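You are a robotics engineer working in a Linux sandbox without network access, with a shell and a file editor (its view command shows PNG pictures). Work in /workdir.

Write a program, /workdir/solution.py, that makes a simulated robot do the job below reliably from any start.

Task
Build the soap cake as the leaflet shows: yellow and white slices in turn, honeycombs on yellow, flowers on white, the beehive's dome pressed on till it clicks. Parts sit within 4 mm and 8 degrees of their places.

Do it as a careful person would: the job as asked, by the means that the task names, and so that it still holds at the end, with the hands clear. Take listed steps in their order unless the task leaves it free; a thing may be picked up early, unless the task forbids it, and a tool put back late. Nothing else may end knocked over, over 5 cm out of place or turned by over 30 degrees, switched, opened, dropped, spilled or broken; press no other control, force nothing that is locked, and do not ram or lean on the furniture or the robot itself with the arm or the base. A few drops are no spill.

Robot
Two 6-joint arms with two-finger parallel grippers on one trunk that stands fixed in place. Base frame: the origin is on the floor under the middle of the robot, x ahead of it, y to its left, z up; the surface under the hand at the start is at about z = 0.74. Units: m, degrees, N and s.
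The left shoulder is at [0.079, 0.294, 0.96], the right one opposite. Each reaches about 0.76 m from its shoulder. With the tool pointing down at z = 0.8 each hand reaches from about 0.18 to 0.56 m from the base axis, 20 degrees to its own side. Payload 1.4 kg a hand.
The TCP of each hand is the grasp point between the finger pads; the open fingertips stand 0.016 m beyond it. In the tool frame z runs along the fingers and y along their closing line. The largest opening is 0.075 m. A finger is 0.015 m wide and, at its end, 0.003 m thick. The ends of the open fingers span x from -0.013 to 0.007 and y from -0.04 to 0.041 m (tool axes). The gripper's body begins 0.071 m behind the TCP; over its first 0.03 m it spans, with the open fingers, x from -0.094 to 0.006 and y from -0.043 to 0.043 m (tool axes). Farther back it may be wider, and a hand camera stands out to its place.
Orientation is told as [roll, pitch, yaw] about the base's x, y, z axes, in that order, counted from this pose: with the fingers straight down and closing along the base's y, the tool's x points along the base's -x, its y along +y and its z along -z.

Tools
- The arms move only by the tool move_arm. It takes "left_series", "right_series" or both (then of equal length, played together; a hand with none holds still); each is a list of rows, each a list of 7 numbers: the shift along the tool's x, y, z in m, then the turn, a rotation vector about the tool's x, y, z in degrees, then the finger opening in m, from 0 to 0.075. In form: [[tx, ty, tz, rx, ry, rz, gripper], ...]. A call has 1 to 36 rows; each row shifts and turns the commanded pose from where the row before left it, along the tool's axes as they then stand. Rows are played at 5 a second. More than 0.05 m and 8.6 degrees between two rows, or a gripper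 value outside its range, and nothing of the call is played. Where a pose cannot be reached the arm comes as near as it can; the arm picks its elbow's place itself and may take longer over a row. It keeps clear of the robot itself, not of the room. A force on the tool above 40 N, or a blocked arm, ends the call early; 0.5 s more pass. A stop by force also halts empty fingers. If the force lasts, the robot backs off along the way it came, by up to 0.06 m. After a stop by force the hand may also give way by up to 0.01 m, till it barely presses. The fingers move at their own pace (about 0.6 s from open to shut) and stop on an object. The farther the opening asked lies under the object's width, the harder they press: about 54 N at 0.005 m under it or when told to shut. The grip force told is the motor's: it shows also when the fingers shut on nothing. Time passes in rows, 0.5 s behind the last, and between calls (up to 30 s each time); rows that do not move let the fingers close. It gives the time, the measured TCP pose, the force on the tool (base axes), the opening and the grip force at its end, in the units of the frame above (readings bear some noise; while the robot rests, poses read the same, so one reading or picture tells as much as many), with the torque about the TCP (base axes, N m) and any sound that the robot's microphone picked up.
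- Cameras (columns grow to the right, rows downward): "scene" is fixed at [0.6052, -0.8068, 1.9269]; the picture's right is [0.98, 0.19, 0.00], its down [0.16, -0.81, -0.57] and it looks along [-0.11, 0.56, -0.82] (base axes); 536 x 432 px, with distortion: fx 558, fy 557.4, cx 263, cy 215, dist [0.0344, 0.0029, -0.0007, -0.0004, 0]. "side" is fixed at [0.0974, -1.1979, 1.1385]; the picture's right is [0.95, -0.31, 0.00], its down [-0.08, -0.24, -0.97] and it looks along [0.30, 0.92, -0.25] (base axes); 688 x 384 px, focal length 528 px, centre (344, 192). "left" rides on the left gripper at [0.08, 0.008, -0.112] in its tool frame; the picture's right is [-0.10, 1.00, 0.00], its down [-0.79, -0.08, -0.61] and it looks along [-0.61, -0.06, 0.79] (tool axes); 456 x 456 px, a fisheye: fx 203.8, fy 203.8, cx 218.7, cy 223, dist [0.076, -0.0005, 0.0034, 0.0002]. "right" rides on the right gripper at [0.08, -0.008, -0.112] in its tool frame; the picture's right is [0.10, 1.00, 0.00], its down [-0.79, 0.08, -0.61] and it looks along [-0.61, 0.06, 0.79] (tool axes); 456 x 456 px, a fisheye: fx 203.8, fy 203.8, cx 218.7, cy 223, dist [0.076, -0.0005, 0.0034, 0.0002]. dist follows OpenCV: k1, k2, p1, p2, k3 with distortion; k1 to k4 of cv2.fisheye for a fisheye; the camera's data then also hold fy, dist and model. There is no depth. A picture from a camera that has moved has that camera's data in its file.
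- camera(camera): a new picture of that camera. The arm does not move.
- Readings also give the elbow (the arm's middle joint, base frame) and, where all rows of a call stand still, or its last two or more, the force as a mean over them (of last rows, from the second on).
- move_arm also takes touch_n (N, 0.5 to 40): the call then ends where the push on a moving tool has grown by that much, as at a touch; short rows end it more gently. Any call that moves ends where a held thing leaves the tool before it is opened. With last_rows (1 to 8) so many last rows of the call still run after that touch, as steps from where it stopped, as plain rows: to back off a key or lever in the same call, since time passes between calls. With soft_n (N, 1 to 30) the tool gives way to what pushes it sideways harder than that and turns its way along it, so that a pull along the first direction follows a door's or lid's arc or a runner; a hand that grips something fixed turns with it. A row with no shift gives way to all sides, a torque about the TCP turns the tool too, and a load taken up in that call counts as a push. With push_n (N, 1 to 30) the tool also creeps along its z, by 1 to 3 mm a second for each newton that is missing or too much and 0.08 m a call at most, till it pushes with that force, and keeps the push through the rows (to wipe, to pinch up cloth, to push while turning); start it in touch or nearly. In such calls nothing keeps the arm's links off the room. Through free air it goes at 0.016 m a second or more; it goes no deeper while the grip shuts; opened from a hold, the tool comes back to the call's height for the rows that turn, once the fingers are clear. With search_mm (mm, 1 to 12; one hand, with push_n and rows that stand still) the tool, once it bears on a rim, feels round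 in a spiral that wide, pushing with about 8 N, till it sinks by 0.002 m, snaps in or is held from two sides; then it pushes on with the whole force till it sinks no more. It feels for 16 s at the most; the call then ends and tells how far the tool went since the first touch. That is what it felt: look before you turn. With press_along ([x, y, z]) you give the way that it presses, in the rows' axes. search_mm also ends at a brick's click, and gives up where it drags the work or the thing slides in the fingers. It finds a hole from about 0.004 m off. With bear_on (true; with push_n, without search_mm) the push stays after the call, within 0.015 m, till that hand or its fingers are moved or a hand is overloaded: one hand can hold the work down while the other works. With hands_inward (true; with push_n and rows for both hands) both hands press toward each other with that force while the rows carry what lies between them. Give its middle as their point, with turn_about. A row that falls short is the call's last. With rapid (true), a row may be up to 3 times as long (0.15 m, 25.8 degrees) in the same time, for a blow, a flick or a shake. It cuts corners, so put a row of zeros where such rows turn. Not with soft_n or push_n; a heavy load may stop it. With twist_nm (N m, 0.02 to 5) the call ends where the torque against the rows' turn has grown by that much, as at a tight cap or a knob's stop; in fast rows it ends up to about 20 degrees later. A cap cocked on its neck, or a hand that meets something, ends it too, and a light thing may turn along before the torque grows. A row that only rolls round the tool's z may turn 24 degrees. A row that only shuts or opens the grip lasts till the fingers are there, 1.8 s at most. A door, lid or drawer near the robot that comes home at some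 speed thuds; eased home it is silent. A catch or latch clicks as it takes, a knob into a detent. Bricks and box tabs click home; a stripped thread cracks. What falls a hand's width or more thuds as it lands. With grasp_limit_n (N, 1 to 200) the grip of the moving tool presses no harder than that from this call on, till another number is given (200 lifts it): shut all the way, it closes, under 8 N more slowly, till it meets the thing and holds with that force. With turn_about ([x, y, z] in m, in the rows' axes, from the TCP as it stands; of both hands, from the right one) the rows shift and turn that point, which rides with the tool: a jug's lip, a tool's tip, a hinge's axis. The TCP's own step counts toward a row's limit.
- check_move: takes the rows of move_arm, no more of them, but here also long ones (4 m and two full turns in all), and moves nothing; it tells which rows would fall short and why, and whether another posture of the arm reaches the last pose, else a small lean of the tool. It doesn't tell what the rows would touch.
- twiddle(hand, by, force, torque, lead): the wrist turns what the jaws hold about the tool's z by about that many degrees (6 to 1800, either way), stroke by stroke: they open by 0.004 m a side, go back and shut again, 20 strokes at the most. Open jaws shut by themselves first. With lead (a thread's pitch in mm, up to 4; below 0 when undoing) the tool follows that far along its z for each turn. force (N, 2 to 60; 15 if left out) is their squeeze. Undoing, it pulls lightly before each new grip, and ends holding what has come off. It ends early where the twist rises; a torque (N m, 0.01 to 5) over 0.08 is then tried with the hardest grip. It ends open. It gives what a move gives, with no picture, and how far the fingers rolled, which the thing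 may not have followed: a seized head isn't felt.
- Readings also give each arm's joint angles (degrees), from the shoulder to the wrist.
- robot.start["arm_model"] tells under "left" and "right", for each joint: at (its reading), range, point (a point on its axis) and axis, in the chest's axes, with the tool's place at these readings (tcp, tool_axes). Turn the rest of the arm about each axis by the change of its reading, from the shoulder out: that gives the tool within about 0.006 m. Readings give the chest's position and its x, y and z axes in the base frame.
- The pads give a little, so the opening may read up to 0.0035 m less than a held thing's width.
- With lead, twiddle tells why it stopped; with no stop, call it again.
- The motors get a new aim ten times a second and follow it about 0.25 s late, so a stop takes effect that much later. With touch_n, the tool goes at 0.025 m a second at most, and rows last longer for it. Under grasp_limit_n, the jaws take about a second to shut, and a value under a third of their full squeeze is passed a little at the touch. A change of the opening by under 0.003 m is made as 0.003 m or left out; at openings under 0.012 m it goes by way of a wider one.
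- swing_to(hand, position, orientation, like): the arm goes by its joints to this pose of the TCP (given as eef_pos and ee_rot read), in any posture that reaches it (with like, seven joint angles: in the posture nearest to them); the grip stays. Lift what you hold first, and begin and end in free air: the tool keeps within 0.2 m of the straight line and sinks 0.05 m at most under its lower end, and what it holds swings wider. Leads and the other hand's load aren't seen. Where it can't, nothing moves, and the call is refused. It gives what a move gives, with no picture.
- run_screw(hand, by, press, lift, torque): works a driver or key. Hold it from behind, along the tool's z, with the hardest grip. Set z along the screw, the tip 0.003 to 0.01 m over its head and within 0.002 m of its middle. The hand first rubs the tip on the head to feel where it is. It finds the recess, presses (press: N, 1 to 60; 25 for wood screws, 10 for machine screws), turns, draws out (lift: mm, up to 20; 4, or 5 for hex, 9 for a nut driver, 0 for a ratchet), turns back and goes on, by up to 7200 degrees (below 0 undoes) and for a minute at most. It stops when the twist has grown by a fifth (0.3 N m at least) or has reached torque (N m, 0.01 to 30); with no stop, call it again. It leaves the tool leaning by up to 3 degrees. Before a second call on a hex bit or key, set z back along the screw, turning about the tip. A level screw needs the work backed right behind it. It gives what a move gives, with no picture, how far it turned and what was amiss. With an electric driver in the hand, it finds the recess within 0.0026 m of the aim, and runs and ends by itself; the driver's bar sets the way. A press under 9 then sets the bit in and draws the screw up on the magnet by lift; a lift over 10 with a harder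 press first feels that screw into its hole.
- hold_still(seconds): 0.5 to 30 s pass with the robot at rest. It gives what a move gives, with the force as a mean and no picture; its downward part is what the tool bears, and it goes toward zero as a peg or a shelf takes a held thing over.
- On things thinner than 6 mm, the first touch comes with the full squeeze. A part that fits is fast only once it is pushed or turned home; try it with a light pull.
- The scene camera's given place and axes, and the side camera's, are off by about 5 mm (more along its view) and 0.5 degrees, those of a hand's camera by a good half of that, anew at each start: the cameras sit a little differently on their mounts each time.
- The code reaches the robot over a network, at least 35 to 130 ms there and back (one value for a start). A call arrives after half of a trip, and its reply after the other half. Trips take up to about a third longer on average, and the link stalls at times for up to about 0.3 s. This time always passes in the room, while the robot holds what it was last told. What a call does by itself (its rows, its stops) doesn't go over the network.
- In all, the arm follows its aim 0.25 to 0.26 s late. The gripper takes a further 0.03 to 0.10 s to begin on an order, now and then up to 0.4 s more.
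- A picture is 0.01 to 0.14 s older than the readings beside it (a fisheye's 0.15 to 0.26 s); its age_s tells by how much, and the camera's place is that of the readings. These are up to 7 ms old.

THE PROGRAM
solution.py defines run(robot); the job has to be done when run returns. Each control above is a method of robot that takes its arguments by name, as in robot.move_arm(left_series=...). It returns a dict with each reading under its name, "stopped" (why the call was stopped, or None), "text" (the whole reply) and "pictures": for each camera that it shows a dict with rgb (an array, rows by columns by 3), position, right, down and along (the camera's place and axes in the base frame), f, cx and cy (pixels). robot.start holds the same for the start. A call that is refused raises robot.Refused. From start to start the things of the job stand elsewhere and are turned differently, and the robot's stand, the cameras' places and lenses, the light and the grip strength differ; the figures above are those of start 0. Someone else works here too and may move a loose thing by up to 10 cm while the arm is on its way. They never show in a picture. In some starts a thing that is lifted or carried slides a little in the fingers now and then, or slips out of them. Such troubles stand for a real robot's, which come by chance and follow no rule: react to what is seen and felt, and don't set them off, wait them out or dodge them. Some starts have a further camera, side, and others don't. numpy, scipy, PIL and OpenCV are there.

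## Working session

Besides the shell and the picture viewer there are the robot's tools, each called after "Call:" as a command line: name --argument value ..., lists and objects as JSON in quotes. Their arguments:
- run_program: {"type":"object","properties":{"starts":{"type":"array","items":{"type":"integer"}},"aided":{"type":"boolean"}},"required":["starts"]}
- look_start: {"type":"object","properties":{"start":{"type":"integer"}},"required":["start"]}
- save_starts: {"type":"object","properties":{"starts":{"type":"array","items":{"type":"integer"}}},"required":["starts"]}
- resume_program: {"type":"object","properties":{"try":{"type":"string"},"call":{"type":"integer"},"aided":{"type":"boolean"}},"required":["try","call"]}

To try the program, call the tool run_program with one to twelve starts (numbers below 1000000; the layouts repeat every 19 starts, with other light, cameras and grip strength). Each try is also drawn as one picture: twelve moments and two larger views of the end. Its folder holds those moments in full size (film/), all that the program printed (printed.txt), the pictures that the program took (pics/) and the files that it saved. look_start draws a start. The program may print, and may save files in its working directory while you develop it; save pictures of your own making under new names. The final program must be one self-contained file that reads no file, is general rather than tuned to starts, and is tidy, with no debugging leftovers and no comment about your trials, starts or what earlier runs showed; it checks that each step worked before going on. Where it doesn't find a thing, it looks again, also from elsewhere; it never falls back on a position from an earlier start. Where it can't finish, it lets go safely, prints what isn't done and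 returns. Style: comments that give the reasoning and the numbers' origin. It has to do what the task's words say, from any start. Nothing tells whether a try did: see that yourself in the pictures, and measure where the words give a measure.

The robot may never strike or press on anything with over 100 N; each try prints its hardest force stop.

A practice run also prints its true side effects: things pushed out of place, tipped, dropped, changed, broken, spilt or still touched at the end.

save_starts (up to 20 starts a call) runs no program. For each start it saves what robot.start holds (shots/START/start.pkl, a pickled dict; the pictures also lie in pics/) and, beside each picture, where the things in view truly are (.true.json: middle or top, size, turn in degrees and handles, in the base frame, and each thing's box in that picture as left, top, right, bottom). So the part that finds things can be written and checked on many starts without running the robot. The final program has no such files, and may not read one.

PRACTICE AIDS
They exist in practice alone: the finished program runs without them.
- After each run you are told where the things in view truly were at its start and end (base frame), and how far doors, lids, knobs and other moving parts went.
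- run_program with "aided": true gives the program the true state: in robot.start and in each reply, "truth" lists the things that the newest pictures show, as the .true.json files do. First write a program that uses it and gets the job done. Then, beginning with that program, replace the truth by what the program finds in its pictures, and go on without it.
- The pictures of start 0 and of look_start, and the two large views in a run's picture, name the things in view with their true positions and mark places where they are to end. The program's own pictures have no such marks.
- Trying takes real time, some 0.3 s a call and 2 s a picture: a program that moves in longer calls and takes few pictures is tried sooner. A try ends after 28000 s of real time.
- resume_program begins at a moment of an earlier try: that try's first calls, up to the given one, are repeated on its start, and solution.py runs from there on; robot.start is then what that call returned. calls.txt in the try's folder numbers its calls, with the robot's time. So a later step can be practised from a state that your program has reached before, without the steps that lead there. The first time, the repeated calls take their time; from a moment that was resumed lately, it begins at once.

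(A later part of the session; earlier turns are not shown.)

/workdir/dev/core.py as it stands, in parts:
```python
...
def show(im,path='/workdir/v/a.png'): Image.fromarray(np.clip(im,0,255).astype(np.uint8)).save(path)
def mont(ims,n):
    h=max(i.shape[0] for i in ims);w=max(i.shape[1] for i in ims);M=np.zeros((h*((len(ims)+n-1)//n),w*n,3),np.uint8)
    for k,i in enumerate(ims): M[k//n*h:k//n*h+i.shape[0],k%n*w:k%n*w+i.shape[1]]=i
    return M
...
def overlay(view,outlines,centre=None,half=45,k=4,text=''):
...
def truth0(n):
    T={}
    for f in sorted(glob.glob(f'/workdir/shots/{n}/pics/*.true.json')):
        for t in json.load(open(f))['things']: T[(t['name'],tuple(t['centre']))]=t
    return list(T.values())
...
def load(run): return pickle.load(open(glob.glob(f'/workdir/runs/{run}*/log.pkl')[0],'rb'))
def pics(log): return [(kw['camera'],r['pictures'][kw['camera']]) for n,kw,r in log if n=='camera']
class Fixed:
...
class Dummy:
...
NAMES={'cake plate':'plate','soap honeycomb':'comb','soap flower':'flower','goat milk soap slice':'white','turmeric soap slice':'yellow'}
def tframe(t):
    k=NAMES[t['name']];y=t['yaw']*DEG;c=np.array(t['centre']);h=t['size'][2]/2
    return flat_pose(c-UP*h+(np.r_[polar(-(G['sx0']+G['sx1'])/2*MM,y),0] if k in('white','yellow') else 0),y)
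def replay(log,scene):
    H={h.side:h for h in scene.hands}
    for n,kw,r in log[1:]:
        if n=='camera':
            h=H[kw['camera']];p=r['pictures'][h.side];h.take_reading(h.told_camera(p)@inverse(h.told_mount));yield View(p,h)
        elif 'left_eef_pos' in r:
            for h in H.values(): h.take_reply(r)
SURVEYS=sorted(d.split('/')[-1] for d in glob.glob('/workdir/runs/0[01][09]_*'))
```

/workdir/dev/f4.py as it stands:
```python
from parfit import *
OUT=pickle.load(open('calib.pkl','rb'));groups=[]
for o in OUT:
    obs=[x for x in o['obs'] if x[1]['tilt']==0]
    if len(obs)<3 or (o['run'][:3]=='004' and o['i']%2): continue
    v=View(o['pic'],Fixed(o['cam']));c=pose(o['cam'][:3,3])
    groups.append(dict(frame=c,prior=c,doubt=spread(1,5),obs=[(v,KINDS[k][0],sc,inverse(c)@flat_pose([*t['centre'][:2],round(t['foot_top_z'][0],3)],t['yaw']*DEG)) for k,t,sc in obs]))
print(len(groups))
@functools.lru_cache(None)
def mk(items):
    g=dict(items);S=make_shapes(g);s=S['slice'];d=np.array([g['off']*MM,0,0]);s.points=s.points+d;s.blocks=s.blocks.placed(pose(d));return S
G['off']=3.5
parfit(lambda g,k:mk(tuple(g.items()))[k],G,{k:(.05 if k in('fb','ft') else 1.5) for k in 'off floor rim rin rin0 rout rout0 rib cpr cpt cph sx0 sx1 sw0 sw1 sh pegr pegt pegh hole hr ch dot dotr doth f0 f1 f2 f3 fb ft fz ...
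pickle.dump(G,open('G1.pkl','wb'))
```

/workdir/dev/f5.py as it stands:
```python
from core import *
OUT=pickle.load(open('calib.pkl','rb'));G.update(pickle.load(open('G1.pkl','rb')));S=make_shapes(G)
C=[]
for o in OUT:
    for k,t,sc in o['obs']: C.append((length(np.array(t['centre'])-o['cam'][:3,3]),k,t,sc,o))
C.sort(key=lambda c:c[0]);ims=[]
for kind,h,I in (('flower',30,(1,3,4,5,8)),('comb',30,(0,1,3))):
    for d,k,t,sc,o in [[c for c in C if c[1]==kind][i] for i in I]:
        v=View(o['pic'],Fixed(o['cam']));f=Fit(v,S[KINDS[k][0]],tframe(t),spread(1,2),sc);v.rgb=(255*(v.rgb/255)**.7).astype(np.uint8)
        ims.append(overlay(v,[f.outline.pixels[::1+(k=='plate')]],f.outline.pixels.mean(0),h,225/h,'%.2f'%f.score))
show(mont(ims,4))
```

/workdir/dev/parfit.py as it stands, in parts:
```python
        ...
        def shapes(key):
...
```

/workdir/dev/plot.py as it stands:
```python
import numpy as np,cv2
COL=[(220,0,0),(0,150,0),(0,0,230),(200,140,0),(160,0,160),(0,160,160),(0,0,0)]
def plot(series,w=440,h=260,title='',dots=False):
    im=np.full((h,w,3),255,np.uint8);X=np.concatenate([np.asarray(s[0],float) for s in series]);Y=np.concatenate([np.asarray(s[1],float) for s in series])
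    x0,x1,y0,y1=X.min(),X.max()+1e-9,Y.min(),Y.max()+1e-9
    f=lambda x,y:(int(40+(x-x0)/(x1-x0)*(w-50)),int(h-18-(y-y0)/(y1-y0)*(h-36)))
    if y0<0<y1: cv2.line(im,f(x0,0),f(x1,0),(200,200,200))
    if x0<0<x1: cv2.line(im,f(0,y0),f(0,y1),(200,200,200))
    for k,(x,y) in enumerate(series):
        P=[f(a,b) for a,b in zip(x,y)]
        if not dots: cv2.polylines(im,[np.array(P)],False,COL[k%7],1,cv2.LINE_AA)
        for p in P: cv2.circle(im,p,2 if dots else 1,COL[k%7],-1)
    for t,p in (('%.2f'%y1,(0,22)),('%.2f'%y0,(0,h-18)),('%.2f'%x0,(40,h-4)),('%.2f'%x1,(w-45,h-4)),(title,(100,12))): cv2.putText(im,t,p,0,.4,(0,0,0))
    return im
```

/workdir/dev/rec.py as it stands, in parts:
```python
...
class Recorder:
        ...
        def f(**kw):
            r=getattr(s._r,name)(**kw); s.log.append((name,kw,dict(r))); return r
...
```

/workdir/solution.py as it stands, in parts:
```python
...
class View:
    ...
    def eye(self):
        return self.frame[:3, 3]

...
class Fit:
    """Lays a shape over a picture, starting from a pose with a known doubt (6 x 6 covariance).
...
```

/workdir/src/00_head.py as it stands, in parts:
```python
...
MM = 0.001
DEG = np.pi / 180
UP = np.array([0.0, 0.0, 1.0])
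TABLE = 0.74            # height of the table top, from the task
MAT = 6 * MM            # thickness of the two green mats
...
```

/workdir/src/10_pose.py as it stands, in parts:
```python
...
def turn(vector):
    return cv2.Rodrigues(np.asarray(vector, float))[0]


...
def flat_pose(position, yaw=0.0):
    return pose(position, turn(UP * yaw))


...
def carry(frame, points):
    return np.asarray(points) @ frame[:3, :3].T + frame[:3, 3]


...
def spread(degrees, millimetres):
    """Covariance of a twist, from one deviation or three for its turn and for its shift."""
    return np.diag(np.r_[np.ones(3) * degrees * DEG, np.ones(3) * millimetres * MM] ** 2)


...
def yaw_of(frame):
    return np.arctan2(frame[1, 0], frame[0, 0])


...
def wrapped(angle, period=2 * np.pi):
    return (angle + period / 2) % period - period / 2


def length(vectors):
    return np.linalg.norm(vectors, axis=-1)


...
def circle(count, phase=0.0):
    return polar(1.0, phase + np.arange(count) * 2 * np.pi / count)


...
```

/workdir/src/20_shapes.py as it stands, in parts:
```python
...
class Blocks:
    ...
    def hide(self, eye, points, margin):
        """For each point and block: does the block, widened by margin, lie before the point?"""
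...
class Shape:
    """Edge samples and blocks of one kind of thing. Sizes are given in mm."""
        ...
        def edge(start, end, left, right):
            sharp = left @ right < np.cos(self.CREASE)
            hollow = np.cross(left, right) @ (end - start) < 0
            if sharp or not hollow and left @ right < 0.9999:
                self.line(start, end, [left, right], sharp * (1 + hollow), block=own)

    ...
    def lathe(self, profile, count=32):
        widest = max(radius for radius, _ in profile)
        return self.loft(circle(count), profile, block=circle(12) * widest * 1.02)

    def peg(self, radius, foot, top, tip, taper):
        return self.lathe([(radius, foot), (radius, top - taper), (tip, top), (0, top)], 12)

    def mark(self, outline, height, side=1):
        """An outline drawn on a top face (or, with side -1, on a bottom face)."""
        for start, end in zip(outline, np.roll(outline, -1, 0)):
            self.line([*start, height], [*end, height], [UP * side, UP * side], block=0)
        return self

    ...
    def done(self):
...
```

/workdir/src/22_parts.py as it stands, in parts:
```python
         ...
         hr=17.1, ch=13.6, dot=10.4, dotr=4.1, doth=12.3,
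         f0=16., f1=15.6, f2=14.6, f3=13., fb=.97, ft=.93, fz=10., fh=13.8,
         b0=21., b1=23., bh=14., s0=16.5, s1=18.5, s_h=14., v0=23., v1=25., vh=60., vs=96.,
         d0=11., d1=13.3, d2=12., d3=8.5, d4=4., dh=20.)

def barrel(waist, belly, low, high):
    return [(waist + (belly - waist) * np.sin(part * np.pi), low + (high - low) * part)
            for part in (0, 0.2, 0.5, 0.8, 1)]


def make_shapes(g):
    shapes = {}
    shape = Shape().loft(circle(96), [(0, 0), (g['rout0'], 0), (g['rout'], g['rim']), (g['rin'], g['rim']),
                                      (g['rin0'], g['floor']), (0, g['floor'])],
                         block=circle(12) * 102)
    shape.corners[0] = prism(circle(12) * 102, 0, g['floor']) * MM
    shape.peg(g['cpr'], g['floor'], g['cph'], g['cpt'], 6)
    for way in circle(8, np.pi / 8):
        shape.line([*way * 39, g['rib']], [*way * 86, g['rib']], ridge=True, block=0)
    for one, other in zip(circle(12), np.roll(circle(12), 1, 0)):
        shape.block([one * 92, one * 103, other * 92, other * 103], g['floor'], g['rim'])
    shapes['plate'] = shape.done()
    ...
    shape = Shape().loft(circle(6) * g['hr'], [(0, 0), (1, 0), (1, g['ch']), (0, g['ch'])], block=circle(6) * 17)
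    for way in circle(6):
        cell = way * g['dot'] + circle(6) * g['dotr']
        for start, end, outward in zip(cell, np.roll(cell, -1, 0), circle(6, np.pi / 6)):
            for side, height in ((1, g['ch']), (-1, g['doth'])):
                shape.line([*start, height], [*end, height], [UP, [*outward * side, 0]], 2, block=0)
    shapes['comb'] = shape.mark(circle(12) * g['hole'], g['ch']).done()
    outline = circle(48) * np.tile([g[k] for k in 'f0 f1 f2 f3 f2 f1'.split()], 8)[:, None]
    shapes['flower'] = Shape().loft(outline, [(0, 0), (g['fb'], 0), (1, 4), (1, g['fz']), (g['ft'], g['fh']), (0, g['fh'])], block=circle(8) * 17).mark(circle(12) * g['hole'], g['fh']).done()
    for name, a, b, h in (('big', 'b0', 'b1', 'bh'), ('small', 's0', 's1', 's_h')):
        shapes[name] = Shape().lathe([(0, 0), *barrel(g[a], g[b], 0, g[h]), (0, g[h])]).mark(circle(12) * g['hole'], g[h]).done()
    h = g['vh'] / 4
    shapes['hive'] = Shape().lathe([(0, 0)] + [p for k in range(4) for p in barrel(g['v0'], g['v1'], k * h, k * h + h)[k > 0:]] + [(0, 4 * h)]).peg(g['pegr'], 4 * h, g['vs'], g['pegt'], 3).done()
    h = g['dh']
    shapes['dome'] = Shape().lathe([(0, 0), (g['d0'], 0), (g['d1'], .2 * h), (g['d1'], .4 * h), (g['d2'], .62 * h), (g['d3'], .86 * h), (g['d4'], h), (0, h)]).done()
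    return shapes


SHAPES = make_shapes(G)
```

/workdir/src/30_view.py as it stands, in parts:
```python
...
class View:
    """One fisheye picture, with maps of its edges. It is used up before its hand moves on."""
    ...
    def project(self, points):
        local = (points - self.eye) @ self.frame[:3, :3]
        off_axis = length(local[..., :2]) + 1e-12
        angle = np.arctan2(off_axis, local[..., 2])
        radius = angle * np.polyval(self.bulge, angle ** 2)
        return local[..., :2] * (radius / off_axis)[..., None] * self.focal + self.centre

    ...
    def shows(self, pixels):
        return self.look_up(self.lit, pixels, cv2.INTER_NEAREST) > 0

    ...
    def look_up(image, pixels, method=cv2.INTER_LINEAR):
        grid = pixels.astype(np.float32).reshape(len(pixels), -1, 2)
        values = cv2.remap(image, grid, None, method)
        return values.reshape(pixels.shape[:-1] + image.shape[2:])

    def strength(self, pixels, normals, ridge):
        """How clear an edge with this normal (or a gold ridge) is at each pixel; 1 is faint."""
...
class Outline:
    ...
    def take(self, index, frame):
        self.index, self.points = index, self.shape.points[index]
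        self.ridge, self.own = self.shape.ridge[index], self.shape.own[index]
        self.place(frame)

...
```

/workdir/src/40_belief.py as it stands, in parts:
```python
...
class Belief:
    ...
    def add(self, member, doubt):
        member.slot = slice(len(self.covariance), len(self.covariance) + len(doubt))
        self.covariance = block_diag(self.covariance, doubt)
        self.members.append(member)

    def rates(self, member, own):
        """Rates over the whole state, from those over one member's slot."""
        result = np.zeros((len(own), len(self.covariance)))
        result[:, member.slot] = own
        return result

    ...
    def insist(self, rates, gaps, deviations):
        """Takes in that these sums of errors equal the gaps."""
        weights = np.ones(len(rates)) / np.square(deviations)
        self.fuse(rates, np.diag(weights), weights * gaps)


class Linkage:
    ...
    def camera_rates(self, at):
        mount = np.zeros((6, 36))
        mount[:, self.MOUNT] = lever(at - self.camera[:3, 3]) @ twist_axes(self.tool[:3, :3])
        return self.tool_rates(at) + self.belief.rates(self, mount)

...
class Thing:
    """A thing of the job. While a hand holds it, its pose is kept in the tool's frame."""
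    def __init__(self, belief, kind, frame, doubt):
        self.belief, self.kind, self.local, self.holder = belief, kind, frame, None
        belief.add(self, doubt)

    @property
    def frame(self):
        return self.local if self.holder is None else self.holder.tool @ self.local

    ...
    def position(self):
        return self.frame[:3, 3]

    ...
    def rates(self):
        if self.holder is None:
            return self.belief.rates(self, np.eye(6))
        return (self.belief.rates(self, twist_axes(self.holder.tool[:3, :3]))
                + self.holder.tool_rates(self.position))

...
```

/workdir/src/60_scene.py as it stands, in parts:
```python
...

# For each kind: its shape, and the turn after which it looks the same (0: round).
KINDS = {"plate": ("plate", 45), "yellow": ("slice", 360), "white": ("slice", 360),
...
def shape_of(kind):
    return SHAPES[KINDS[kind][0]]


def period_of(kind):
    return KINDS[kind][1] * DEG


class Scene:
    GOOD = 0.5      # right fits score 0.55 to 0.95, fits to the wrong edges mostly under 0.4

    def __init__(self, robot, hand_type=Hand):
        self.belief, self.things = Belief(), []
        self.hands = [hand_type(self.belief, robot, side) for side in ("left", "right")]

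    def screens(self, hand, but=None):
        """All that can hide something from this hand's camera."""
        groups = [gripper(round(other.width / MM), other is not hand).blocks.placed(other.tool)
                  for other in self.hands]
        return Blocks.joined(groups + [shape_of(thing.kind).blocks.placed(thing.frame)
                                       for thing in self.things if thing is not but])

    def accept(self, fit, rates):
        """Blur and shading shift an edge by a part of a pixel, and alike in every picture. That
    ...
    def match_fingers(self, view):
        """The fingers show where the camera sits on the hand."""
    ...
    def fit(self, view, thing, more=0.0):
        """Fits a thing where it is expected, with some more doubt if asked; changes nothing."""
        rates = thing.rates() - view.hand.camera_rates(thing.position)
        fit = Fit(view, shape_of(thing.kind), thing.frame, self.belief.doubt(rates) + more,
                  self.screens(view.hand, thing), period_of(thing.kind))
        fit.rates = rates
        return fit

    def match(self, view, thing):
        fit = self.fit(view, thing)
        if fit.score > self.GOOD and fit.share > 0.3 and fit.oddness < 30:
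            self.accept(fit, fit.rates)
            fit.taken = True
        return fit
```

View /workdir/v/a.png

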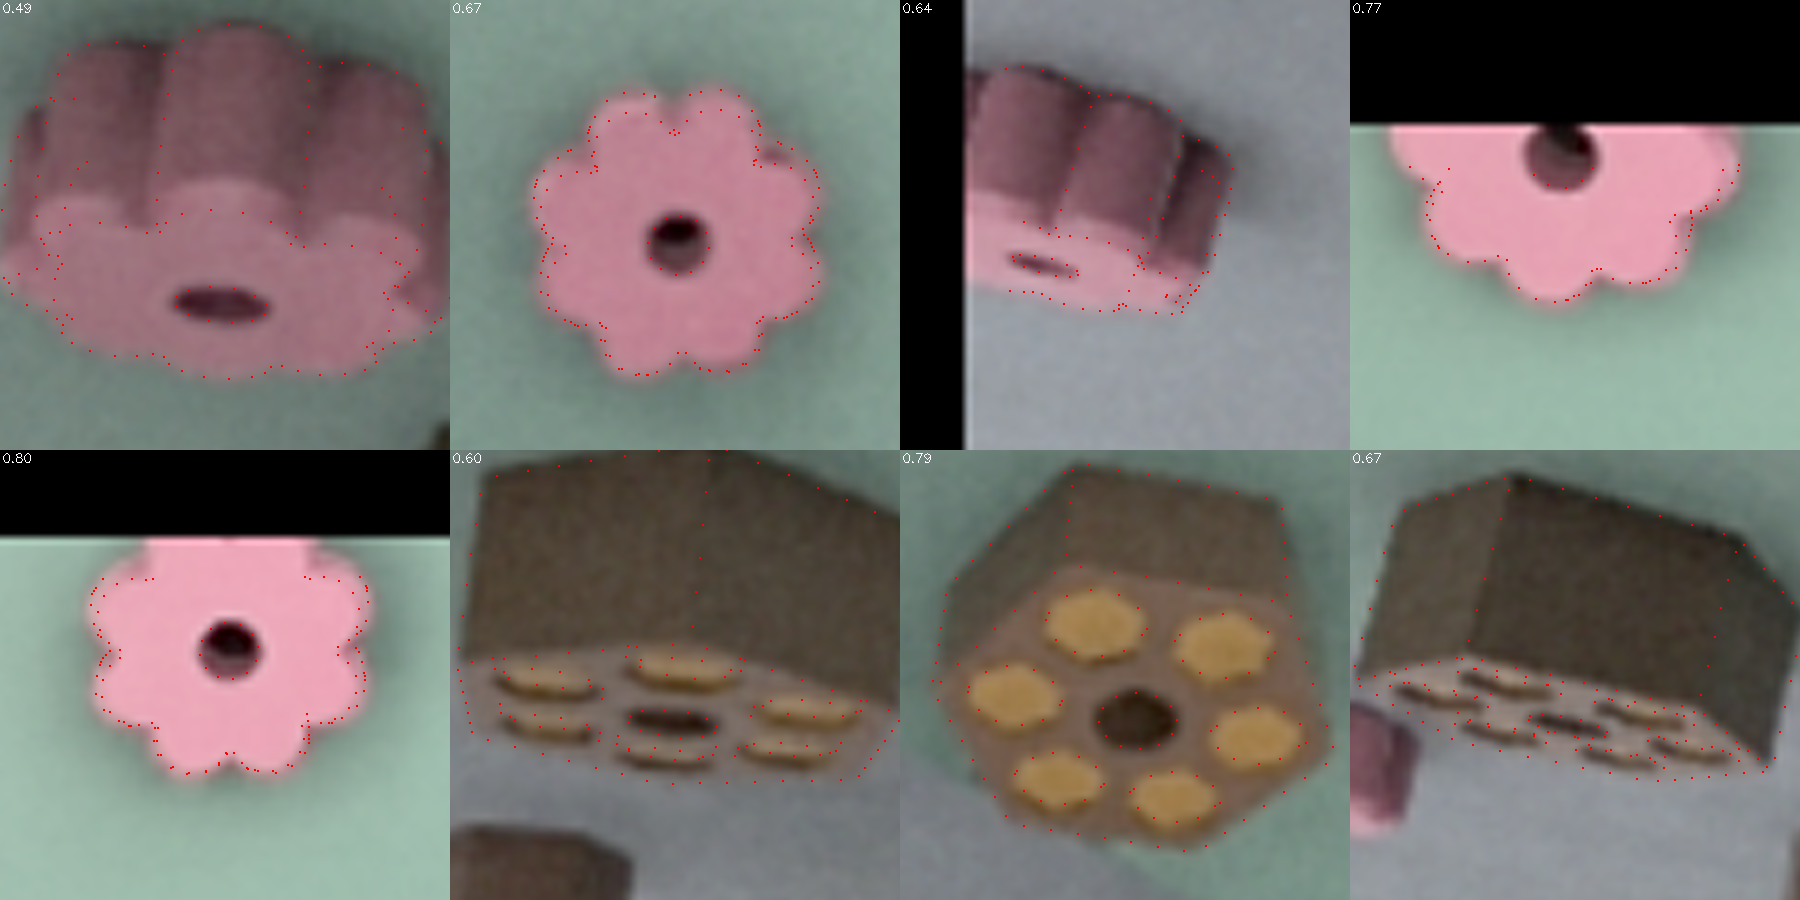

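```bash
cd /workdir/dev; python - <<'E'
s=open('../src/22_parts.py').read()
s=s.replace("[(0, 0), (g['fb'], 0), (1, 4), (1, g['fz']), (g['ft'], g['fh']), (0, g['fh'])]","[(0, 0), (g['fb'], 0), (1, g['fz'] + g['fk'] * (g['f0'] - length(outline))), (g['ft'], g['fh']), (0, g['fh'])]")
s=s.replace("fb=.97, ft=.93, fz=10., fh=13.8","fb=1., ft=.7, fz=11.5, fk=.4, fh=13.6").replace("f0=16., f1=15.6, f2=14.6, f3=13.","f0=16.2, f1=15.7, f2=14.6, f3=12.4")
open('../src/22_parts.py','w').write(s)
E
sed -i "s/'off floor.*fh'.split()},groups,5/'off floor rim rin rout rout0 rib sx0 sx1 sw0 sw1 sh hr ch dot dotr doth f0 f1 f2 f3 fb ft fz fk fh'.split()},groups,5/" f4.py; sed -i "s/g\['rin0'\]/g['rin']/" ../src/22_parts.py;python f4.py; sed -i "s/,('comb',30,(0,1,3))//; s/(1,3,4,5,8)/(1,3,4,9)/" f5.py; python f5.py
```

```text
113
score 0.669; score 0.744; score 0.750; score 0.738; score 0.736; {'off': '3.56(0.04)', 'floor': '9.99(0.07)', 'rim': '18.98(0.05)', 'rin': '88.78(0.02)', 'rout': '100.90(0.02)', 'rout0': '100.31(0.04)', 'rib': '15.78(0.05)', 'sx0': '-30.92(0.05)', 'sx1': '23.70(0.04)', 'sw0': '10.09(0.03)', 'sw1': '30.38(0.02)', 'sh': '40.34(0.04)', 'hr': '17.08(0.02)', 'ch': '13.40(0.05)', 'dot': '10.28(0.04)', 'dotr': '4.36(0.04)', 'doth': '12.00(0.07)', 'f0': '16.26(0.06)', 'f1': '15.55(0.06)', 'f2': '14.47(0.07)', 'f3': '10.45(0.17)', 'fb': '0.99(0.00)', 'ft': '0.70(0.05)', 'fz': '11.62(0.09)', 'fk': '0.58(0.03)', 'fh': '13.35(0.10)'}Traceback (most recent call last):
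  File "/workdir/dev/f5.py", line 7, in <module>
    for kind,h,I in (('flower',30,(1,3,4,9))):
        ^^^^^^^^
ValueError: too many values to unpack (expected 3)
```

View /workdir/v/a.png

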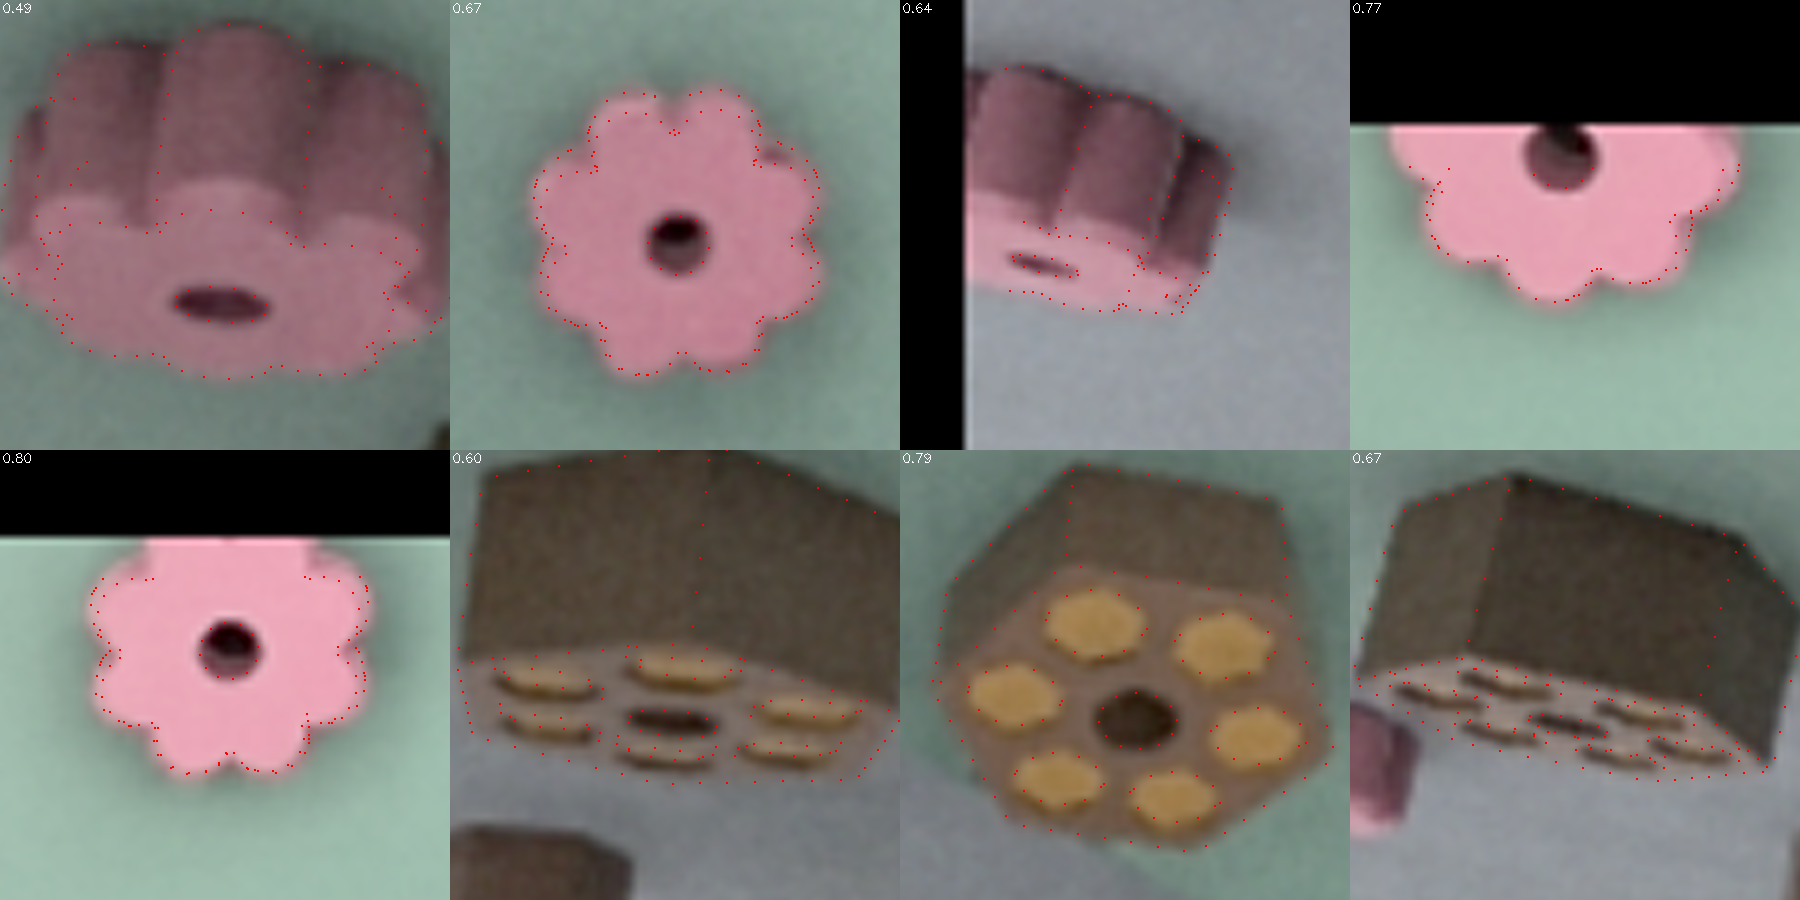

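```bash
cd /workdir/dev; python - <<'E'
import re
s=open('../src/22_parts.py').read()
for k,v in dict(floor=10.,rim=19.,rout0=100.4,rib=15.8,sx1=23.7,sh=40.35,ch=13.45,dot=10.3,dotr=4.35,doth=12.05,f0=16.25,f1=15.6,f2=14.5,f3=12.4,fz=11.6,fk=.45,fh=13.4).items(): s=re.sub(r'(?<=[ (])%s=[-\d.]+'%k,f'{k}={v}',s,1)
open('../src/22_parts.py','w').write(s)
E
python f2.py | cut -c1-150 | sed 's/np.float64//g' | head -4
cat > f6.py <<'E'
from core import *
from plot import *
D={}
for run in SURVEYS:
    log=load(run+'/../'+run);S=Scene(Dummy(log[0][2]));T=truth0(int(run.split('start')[1]))
    for t in T:
        k=NAMES[t['name']];S.things.append(Thing(S.belief,k,tframe(t),spread(.5,.5) if t['tilt']==0 else spread(8,4)))
    y0=T[0]['centre'][1]
    for v in replay(log,S):
        S.match_fingers(v);got=[th for th in sorted(S.things,key=lambda t:(t.kind!='plate',length(t.position-v.eye))) if length(th.position-v.eye)<.45 and S.match(v,th).taken]
        g=np.array([[x,y0+y,TABLE] for x in np.arange(.2,.7,.02) for y in np.arange(-.5,.5,.02)]);px=v.project(g);ok=v.shows(px)&~S.screens(v.hand).hide(v.eye,g,.003).any(1)&(length(g-v.eye)<.5)
        c=np.log(v.look_up(v.colour,px[ok])+.01);green=c[:,1]-(c[:,0]+c[:,2])/2;ref=np.median(c[green<.08],0)
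        F=lambda c:np.c_[(c-ref)[:,0]-(c-ref)[:,1],(c-ref)[:,1]-(c-ref)[:,2],(c-ref).mean(1)]
        D.setdefault('table',[]).append(F(c[::25]));D.setdefault('ref',[]).append([[ref[0]-ref[1],ref[1]-ref[2],ref.mean()]])
        for th in got:
            k=th.kind;z,r={'plate':(10,60),'comb':(13,10),'flower':(13,9)}.get(k,(40,14));P=carry(th.frame,np.c_[circle(8)*r,[z]*8]*MM);px=v.project(P)
            ok=v.shows(px)&~S.screens(v.hand,th).hide(v.eye,P,.003).any(1)
            if ok.sum()>4: D.setdefault(k,[]).append(F(np.log(v.look_up(v.colour,px[ok])+.01).mean(0)[None]))
D={k:np.vstack(v) for k,v in D.items()};print(np.percentile(D.pop('ref'),[0,50,100],axis=0));print(list(D))
show(np.hstack([plot([(d[:,0],d[:,1]) for d in D.values()],700,600,'rg vs gb',True),plot([(d[:,2],d[:,1]+d[:,0]) for d in D.values()],700,600,'bright vs rb',True)]))
for k,d in D.items(): print(k,np.percentile(d,[1,50,99],axis=0).T.tolist().__repr__()[:0],np.percentile(d,[1,50,99],axis=0).T.ravel())
E
python f6.py
```

```text
009_start1 3s 62 score [0.63 0.68 0.75] odd [0.71 3.26] scale 0.9992 err [1.7  1.32 0.75] z [(0.7), (0.4), (-0.8), np.fl
009_start8 3s 65 score [0.74 0.8  0.85] odd [0.52 2.77] scale 0.9988 err [0.99 0.47 0.78] z [(0.4), (0.5), (-1.0), np.fl
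010_start0 3s 72 score [0.49 0.74 0.81] odd [0.47 2.02] scale 0.9996 err [0.56 0.45 0.61] z [(0.3), (0.6), (-0.2), np.fl
010_start10 2s 76 score [0.66 0.73 0.79] odd [0.56 2.39] scale 0.9996 err [1.04 0.97 0.7 ] z [(0.0), (0.0), (-0.8), np.f
[[-0.06 -0.1  -1.18]
 [-0.    0.01 -0.76]
 [ 0.06  0.07 -0.23]]
['table', 'yellow', 'white', 'plate', 'comb', 'flower']
table  [-0.22 -0.01  0.34 -0.03  0.01  0.62 -0.65  0.    0.31]
yellow  [ 0.16  0.19  0.21  0.57  0.82  0.93 -0.38  0.05  0.37]
white  [ 0.02  0.06  0.07  0.05  0.1   0.13 -0.03  0.43  0.62]
plate  [-0.05 -0.02  0.01 -0.06 -0.02  0.02 -0.68 -0.44 -0.04]
comb  [ 0.15  0.3   0.36  0.13  0.4   0.57 -0.48 -0.16  0.25]
flower  [ 0.13  0.46  0.57 -0.12 -0.09 -0.03 -0.05  0.18  0.51]<stdin>:3: DeprecationWarning: 'count' is passed as positional argument
```

View /workdir/v/a.png

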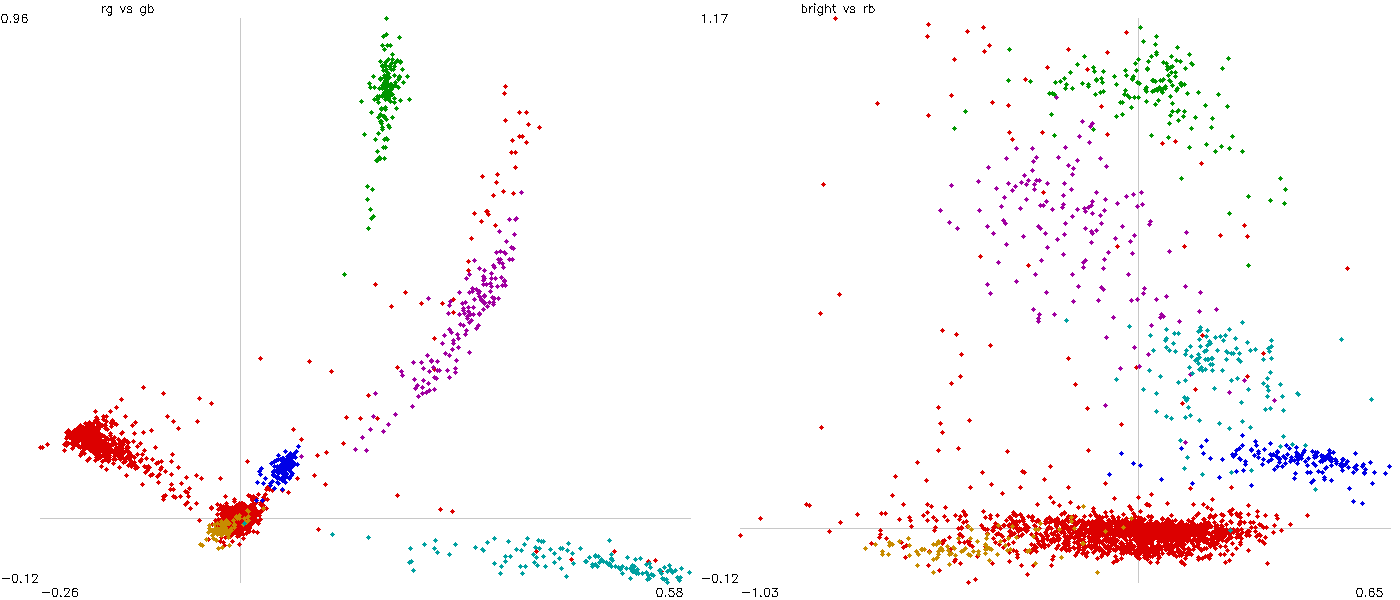

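```bash
cd /workdir; python - <<'E'
s=open('src/60_scene.py').read()
i=s.index('# For each kind');j=s.index('class Scene')
s=s[:i]+s[j:]
s=s.replace('shape_of(thing.kind)','thing.kind.shape').replace('period_of(thing.kind)','thing.kind.period')
s+='''
    def survey(self, view, wanted):
        """Follows the known things in a picture, and adds new ones of the wanted kinds."""
        for thing in sorted(self.things, key=lambda thing: (thing.kind is not PLATE, -thing.trust,
                                                            length(thing.position - view.eye))):
            if length(thing.position - view.eye) < 0.5:
                fit = self.match(view, thing)
                thing.trust += 1 if fit.taken else -1 if fit.share > 0.6 else 0
        self.things = [thing for thing in self.things if thing.trust >= 0]
        if not self.of_kind(PLATE):
            self.discover(view, [PLATE])
        self.discover(view, [kind for kind in wanted if kind is not PLATE])

    def of_kind(self, kind):
        return [thing for thing in self.things if thing.kind is kind]

    def discover(self, view, kinds):
        middle = self.of_kind(PLATE)[0].position[1] if self.of_kind(PLATE) else 0.0
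        screens, maps, found = self.screens(view.hand), {}, []
        for kind in kinds:
            level = TABLE + MAT / 2 + round(kind.top / (20 * MM)) * 20 * MM - 3 * MM
            if level not in maps:
                maps[level] = TopMap(view, level, middle, screens)
            for top, yaw in maps[level].likely_places(kind):
                sight = (top - view.eye) / (top - view.eye)[2]
                foot = top + sight * (TABLE + MAT / 2 + kind.top - level) - UP * kind.top
                # Its height under the camera is in doubt, and with it its place along the sight.
                height = self.belief.doubt(view.hand.camera_rates(foot))[5, 5] + (3 * MM) ** 2
                doubt = spread([4, 4, {0: 0.1, 360: 8}.get(round(kind.period / DEG), 60)],
                               [2.5, 2.5, 0])
                doubt[3:, 3:] += np.outer(sight, sight) * height
                fit = Fit(view, kind.shape, flat_pose(foot, yaw), doubt, screens, kind.period)
                if fit.score > self.GOOD and fit.share > 0.6:
                    found.append((fit, kind))
        for fit, kind in sorted(found, key=lambda pair: -pair[0].score):
            if all(length((thing.position - fit.frame[:3, 3])[:2])
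                   > 0.8 * (thing.kind.inner + kind.inner) for thing in self.things):
                # The plate lies flat on the table; the others may lie on a mat or its edge.
                flat = kind is PLATE
                thing = Thing(self.belief, kind, fit.start, spread(
                    [0.02, 0.02, 60] if flat else [5, 5, 60], [50, 50, 9 if flat else 3]))
                self.accept(fit, thing.rates() - view.hand.camera_rates(thing.position))
                if flat:
                    self.belief.insist(thing.rates()[5:], [TABLE - thing.position[2]], 0.1 * MM)
                self.things.append(thing)


'''
open('src/60_scene.py','w').write(s)
s=open('src/40_belief.py').read()
s=s.replace("        belief.add(self, doubt)\n\n    @property","        self.trust = 0      # pictures that showed it again, less those that should have\n        belief.add(self, doubt)\n\n    @property")
open('src/40_belief.py','w').write(s)
E
cat > src/23_kinds.py <<'E'
class Kind:
    """A kind of thing: how many there are, the turn (degrees) after which one looks the same,
    the outline and height (mm) of its top face, and that face's tint. A tint is the logarithm of
    red over green and of green over blue, less the same for the grey table."""

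    def __init__(self, name, count, shape, period, rim, top, tint):
        self.name, self.count, self.shape, self.period = name, count, shape, period * DEG
        self.rim, self.top, self.tint = rim * MM, top * MM, np.array(tint)
        self.inner = length(self.rim).min()


def traced(corners, count=36):
    """Points evenly along a polygon."""
    corners = np.vstack([corners, corners[:1]])
    way = np.r_[0, np.cumsum(length(np.diff(corners, axis=0)))]
    at = (np.arange(count) + 0.5) / count * way[-1]
    return np.stack([np.interp(at, way, corners[:, axis]) for axis in (0, 1)], 1)


WEDGE = traced(SHAPES["slice"].corners[0][::2, :2] / MM)
HONEY = (0.35, 0.70)
PLATE = Kind("plate", 1, SHAPES["plate"], 45, circle(64) * 89, 19, (-0.02, -0.02))
YELLOW = Kind("yellow slice", 4, SHAPES["slice"], 360, WEDGE, 40.4, (0.19, 0.82))
WHITE = Kind("white slice", 4, SHAPES["slice"], 360, WEDGE, 40.4, (0.07, 0.12))
HIVE = Kind("hive base", 1, SHAPES["hive"], 0, circle(24) * 23, 60, HONEY)
BIG_RING = Kind("big ring", 1, SHAPES["big"], 0, circle(24) * 22, 14, HONEY)
SMALL_RING = Kind("small ring", 1, SHAPES["small"], 0, circle(24) * 17.5, 14, HONEY)
DOME = Kind("dome", 1, SHAPES["dome"], 0, circle(24) * 13.5, 11, HONEY)
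COMB = Kind("honeycomb", 4, SHAPES["comb"], 60, circle(24) * 15.5, 13.5, (0.32, 0.43))
FLOWER = Kind("flower", 4, SHAPES["flower"], 45, circle(24) * 15, 13, (0.48, -0.09))
KINDS = [PLATE, YELLOW, WHITE, HIVE, BIG_RING, SMALL_RING, DOME, COMB, FLOWER]


E
cat > src/35_topmap.py <<'E'
class TopMap:
    """A picture redrawn as a map of one level above the table. A top face on that level has its
    true outline there, wherever it lies, so that it can be looked for by sliding that outline."""
    STEP = 2 * MM

    def __init__(self, view, level, middle, screens):
        # Only steep sights are of use, and the table reaches about 0.6 m to each side of the plate.
        self.view, self.screens = view, screens
        reach = 1.7 * (view.eye[2] - level)
        xs = np.arange(max(view.eye[0] - reach, 0.12), min(view.eye[0] + reach, 0.88), self.STEP)
        ys = np.arange(view.eye[1] - reach, view.eye[1] + reach, self.STEP)
        self.points = np.stack(np.meshgrid(xs, ys, [level], indexing="ij"), -1)[:, :, 0]
        pixels = view.project(self.points)
        colour = view.look_up(view.colour, pixels)
        self.usable = (view.shows(pixels) & (length(self.points - view.eye) < 1.15 * reach)
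                       & (np.abs(self.points[..., 1] - middle) < 0.62))
        self.tints = -np.diff(np.log(colour + 0.01), axis=2)
        grey = self.tints[self.usable & (self.points[..., 0] < 0.68) & (length(self.tints) < 0.15)
                          & (np.abs(self.points[..., 1] - middle) < 0.52) & (colour[..., 1] > 0.25)]
        self.tints -= np.median(grey, 0) if len(grey) else 0
        along_x, along_y = (cv2.Sobel(colour, cv2.CV_32F, 1 - axis, axis, scale=1 / 8)
                            for axis in (1, 0))
        self.edges = []
        for x, y in circle(16)[:8].astype(np.float32):
            step = length(along_x * x + along_y * y) - 0.7 * length(along_y * x - along_x * y)
            step = np.maximum(cv2.dilate(step, np.ones((2, 2), np.uint8)), 0) / view.grain
            self.edges.append(np.pad(step / (1 + step) * self.usable, 60))
        self.edges = np.array(self.edges)

    def likely_places(self, kind, most=6):
        """Middles and yaws of the top faces that match best in tint and outline."""
        tints = cv2.GaussianBlur(self.tints, (0, 0), 0.35 * kind.inner / self.STEP)
        # Glare bleaches a tint down to half; the tolerance grows with its strength.
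        share = np.clip(tints @ kind.tint / (kind.tint @ kind.tint), 0.5, 1.2)
        likeness = np.exp(-0.5 * (length(tints - share[..., None] * kind.tint)
                                  / (0.03 + 0.04 * length(kind.tint))) ** 2)
        rows, columns = np.nonzero(self.usable & (likeness > (0 if kind is PLATE else 0.3)))
        if not len(rows):
            return
        yaws = np.arange(0, 360, 10) * DEG if kind.period > np.pi else [0.0]
        shares = np.zeros((len(yaws), len(rows)), np.float32)
        start = np.ravel_multi_index((0, rows + 60, columns + 60), self.edges.shape)
        for share, yaw in zip(shares, yaws):
            rim = kind.rim @ turn(UP * yaw)[:2, :2].T
            run = np.roll(rim, -1, 0) - np.roll(rim, 1, 0)
            normals = np.round(np.arctan2(-run[:, 0], run[:, 1]) / (np.pi / 8)).astype(int) % 8
            offsets = np.c_[normals, np.round(rim / self.STEP).astype(int)] @ self.edges.strides
            for offset in offsets // self.edges.itemsize:
                share += self.edges.take(start + offset) / len(rim)
        scores = shares.max(0) * (1 if kind is PLATE else likeness[rows, columns] ** 0.25)
        points = self.points[rows, columns]
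        while most and scores.max() > 0.3:
            best = scores.argmax()
            scores[length(points - points[best]) < 0.9 * kind.inner] = 0
            if not self.screens.hide(self.view.eye, points[best, None] - UP * 12 * MM, MM).any():
                most -= 1
                yield points[best], yaws[shares[:, best].argmax()]


E
cat >> dev/core.py <<'E'
KN={'cake plate':PLATE,'soap honeycomb':COMB,'soap flower':FLOWER,'goat milk soap slice':WHITE,'turmeric soap slice':YELLOW}
E
cat > dev/f7.py <<'E'
from core import *
ALL=[]
for run in SURVEYS:
    log=load(run+'/../'+run);S=Scene(Dummy(log[0][2]));T=truth0(int(run.split('start')[1]));t0=time.time();P=pics(log);n=0
    for i,v in enumerate(replay(log,S)):
        S.match_fingers(v);S.survey(v,KINDS)
        ALL.append(dict(run=run,pic=P[i][1],cam=v.frame,things=[(KINDS.index(t.kind),t.frame,id(t)) for t in S.things]))
    bad=[]
    for t in T:
        k=KN[t['name']];X=tframe(t);c=[(length(th.position-X[:3,3])/MM,wrapped(yaw_of(th.frame)-yaw_of(X),k.period)/DEG) for th in S.of_kind(k)]
        if not c or min(c)[0]>14 or abs(min(c)[1])>5: bad.append((k.name,t['centre'],np.round(min(c or [0]))))
    print(run,'%.0fs'%(time.time()-t0),len(S.belief.members)-2,' '.join(''.join(str(min(t.trust,9)) for t in S.of_kind(k)) or '-' for k in KINDS),bad)
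pickle.dump(ALL,open('surv.pkl','wb'))
E
cd dev; python f7.py
```

```text
009_start1 10s 27 4 420 524 - 5 30 11 231 4441 [('yellow slice', [0.351, 0.643, 0.77], array([145., 136.])), ('honeycomb', [0.405, 0.087, 0.753], array([175.,  -0.])), ('white slice', [0.638, 0.654, 0.771], array([267.,  53.]))]
009_start8 12s 36 6 3225 126 0 01 6413 02100 1 3741 [('plate', [0.49, -0.095, 0.752], array([15., -1.])), ('honeycomb', [0.67, -0.332, 0.747], array([372.,   7.])), ('flower', [0.267, -0.476, 0.747], array([21., -0.])), ('honeycomb', [0.417, -0.29, 0.753], array([139.,  12.])), ('honeycomb', [0.317, -0.358, 0.747], array([18., -1.])), ('white slice', [0.461, 0.375, 0.767], array([114.,  -2.])), ('flower', [0.245, -0.25, 0.747], array([15., -0.])), ('flower', [0.485, -0.387, 0.753], array([21., -2.])), ('yellow slice', [0.653, 0.229, 0.771], array([14., -1.])), ('honeycomb', [0.545, -0.592, 0.747], array([335., -21.]))]
010_start0 13s 34 4 333 600 - 10 7 400 600 4730 [('white slice', [0.425, 0.302, 0.773], array([184., -66.])), ('yellow slice', [0.625, 0.317, 0.773], array([17.,  1.])), ('white slice', [0.648, 0.105, 0.767], array([15.,  1.])), ('white slice', [0.551, 0.428, 0.773], array([18.,  1.])), ('yellow slice', [0.514, 0.31, 0.773], array([16.,  1.])), ('honeycomb', [0.528, 0.193, 0.753], array([15.,  0.])), ('white slice', [0.486, 0.526, 0.767], array([19.,  1.])), ('yellow slice', [0.755, 0.43, 0.767], array([ 165., -151.])), ('honeycomb', [0.583, -0.192, 0.753], array([128., -27.]))]
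010_start10 15s 39 0 0520 4326 - 61 2 011 2333 7572 [('white slice', [0.65, 0.035, 0.767], array([15.,  2.])), ('yellow slice', [0.724, 0.308, 0.767], array([19.,  0.])), ('honeycomb', [0.651, -0.167, 0.747], array([15.,  5.])), ('white slice', [0.593, 0.3, 0.773], array([15.,  1.])), ('flower', [0.522, -0.5, 0.747], array([16.,  1.])), ('yellow slice', [0.65, 0.168, 0.772], array([16.,  1.])), ('honeycomb', [0.667, -0.337, 0.747], array([17.,  1.]))]
010_start12 14s 37 1 5630 3641 - 3 30 71000 2021 4376 []
010_start14 12s 34 6 045 7301 - 1 8 31101 3712 8722 [('yellow slice', [0.41, 0.322, 0.773], array([ 92., -31.]))]
010_start16 16s 47 - 1354 2260 - 20 2 0013001 421 7355 [('plate', [0.491, -0.045, 0.752], np.int64(0)), ('honeycomb', [0.672, -0.294, 0.747], array([19., -1.])), ('white slice', [0.5, 0.128, 0.773], array([14., -1.])), ('honeycomb', [0.367, -0.489, 0.747], array([146.,  30.])), ('honeycomb', [0.523, -0.448, 0.751], array([16., -5.])), ('flower', [0.561, -0.237, 0.753], array([15.,  2.])), ('flower', [0.485, -0.337, 0.753], array([14.,  0.])), ('yellow slice', [0.593, 0.21, 0.773], array([16., -1.])), ('honeycomb', [0.577, -0.382, 0.753], array([16., -0.]))]
010_start17 11s 35 6 0325 1651 - 2 6 3001 2321 7323 [('yellow slice', [0.38, 0.247, 0.773], array([22., -1.]))]
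010_start2 12s 36 5 4244 2740 - 2 101 310 6243 3844 [('plate', [0.49, -0.045, 0.752], array([  5., -10.])), ('honeycomb', [0.403, -0.388, 0.753], array([128.,  18.]))]
010_start3 12s 32 4 6474 3250 - 7 301 7001 363 4631 [('plate', [0.49, 0.055, 0.752], array([ 5., 12.])), ('honeycomb', [0.426, -0.227, 0.753], array([177.,   4.]))]
010_start4 15s 38 1 3230 4120 - 2 82 01001 544 7343 [('honeycomb', [0.39, -0.239, 0.753], array([186.,  29.]))]
010_start6 15s 36 2 3615 5360 - 6 3 52101 4231 4440 [('flower', [0.648, -0.145, 0.747], array([10.,  6.]))]
```

```bash
cd /workdir/dev; python - <<'E'
s=open('../src/22_parts.py').read()
i=s.index("    for name, a, b, h in");j=s.index("    return shapes")
s=s[:i]+'''    for name, a, b, h in (('big', 'b0', 'b1', 'bh'), ('small', 's0', 's1', 's_h')):
        shapes[name] = Shape().lathe([(0, 0), *barrel(g[a], g[b], 0, g[h]), (0, g[h])]).mark(circle(12) * g['hole'], g[h]).done()
    h = g['vh'] / 4
    shape = Shape().lathe([(0, 0)] + [p for k in range(4) for p in barrel(g['v0'], g['v1'], k * h, k * h + h)[k > 0:]] + [(0, 4 * h)]).peg(g['spr'], 4 * h, g['vs'], g['spt'], 3)
    shapes['hive'] = shape.done()
    shapes['dome'] = Shape().lathe([(0, 0)] + [(g[f'd{k}'], z * g['dh']) for k, z in enumerate((0, .15, .35, .55, .75, .9, 1))] + [(0, g['dh'])]).done()
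'''+s[j:]
s=s.replace("d0=11., d1=13.3, d2=12., d3=8.5, d4=4., dh=20.","spr=3., spt=1.7, d0=11.5, d1=13., d2=13.3, d3=12.5, d4=10.3, d5=7.3, d6=3., dh=20.")
open('../src/22_parts.py','w').write(s)
E
cat > f8.py <<'E'
from core import *
OUT=[o for o in pickle.load(open('calib.pkl','rb')) if o['run'][:3]=='005']
X={18:('small',[.536,-.087,.746]),19:('small',[.536,-.087,.746]),20:('dome',[.645,-.144,.74]),21:('dome',[.645,-.144,.74]),22:('hive',[.645,-.063,.74]),23:('hive',[.645,-.063,.74]),24:('big',[.262,.018,.74]),25:('big',[.262,.018,.74])}
ims=[]
for i,(k,x) in X.items():
    o=OUT[i];v=View(o['pic'],Fixed(o['cam']));f=Fit(v,SHAPES[k],flat_pose(x),spread([.5,.5,.1],[5,5,1]));print(k,f.frame[:3,3]*1000,f.score)
    h=60 if k=='hive' else 40
    ims.append(overlay(v,[f.outline.pixels[::2]],f.outline.pixels.mean(0),h,220/h))
show(mont(ims,4))
E
python f8.py
```

```text
small [533.   -89.47 747.57] 0.7159567470086349
small [532.3  -87.6  746.78] 0.7196207247603335
dome [ 644.31 -143.39  740.85] 0.6837561431218901
dome [ 644.9  -142.85  739.87] 0.7033118571113602
hive [642.41 -58.51 741.5 ] 0.4348992828796567
hive [642.25 -58.77 740.95] 0.5527720311798816
big [261.94  15.44 740.49] 0.5656742213496204
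big [259.23  11.95 742.3 ] 0.6244506706595644
```

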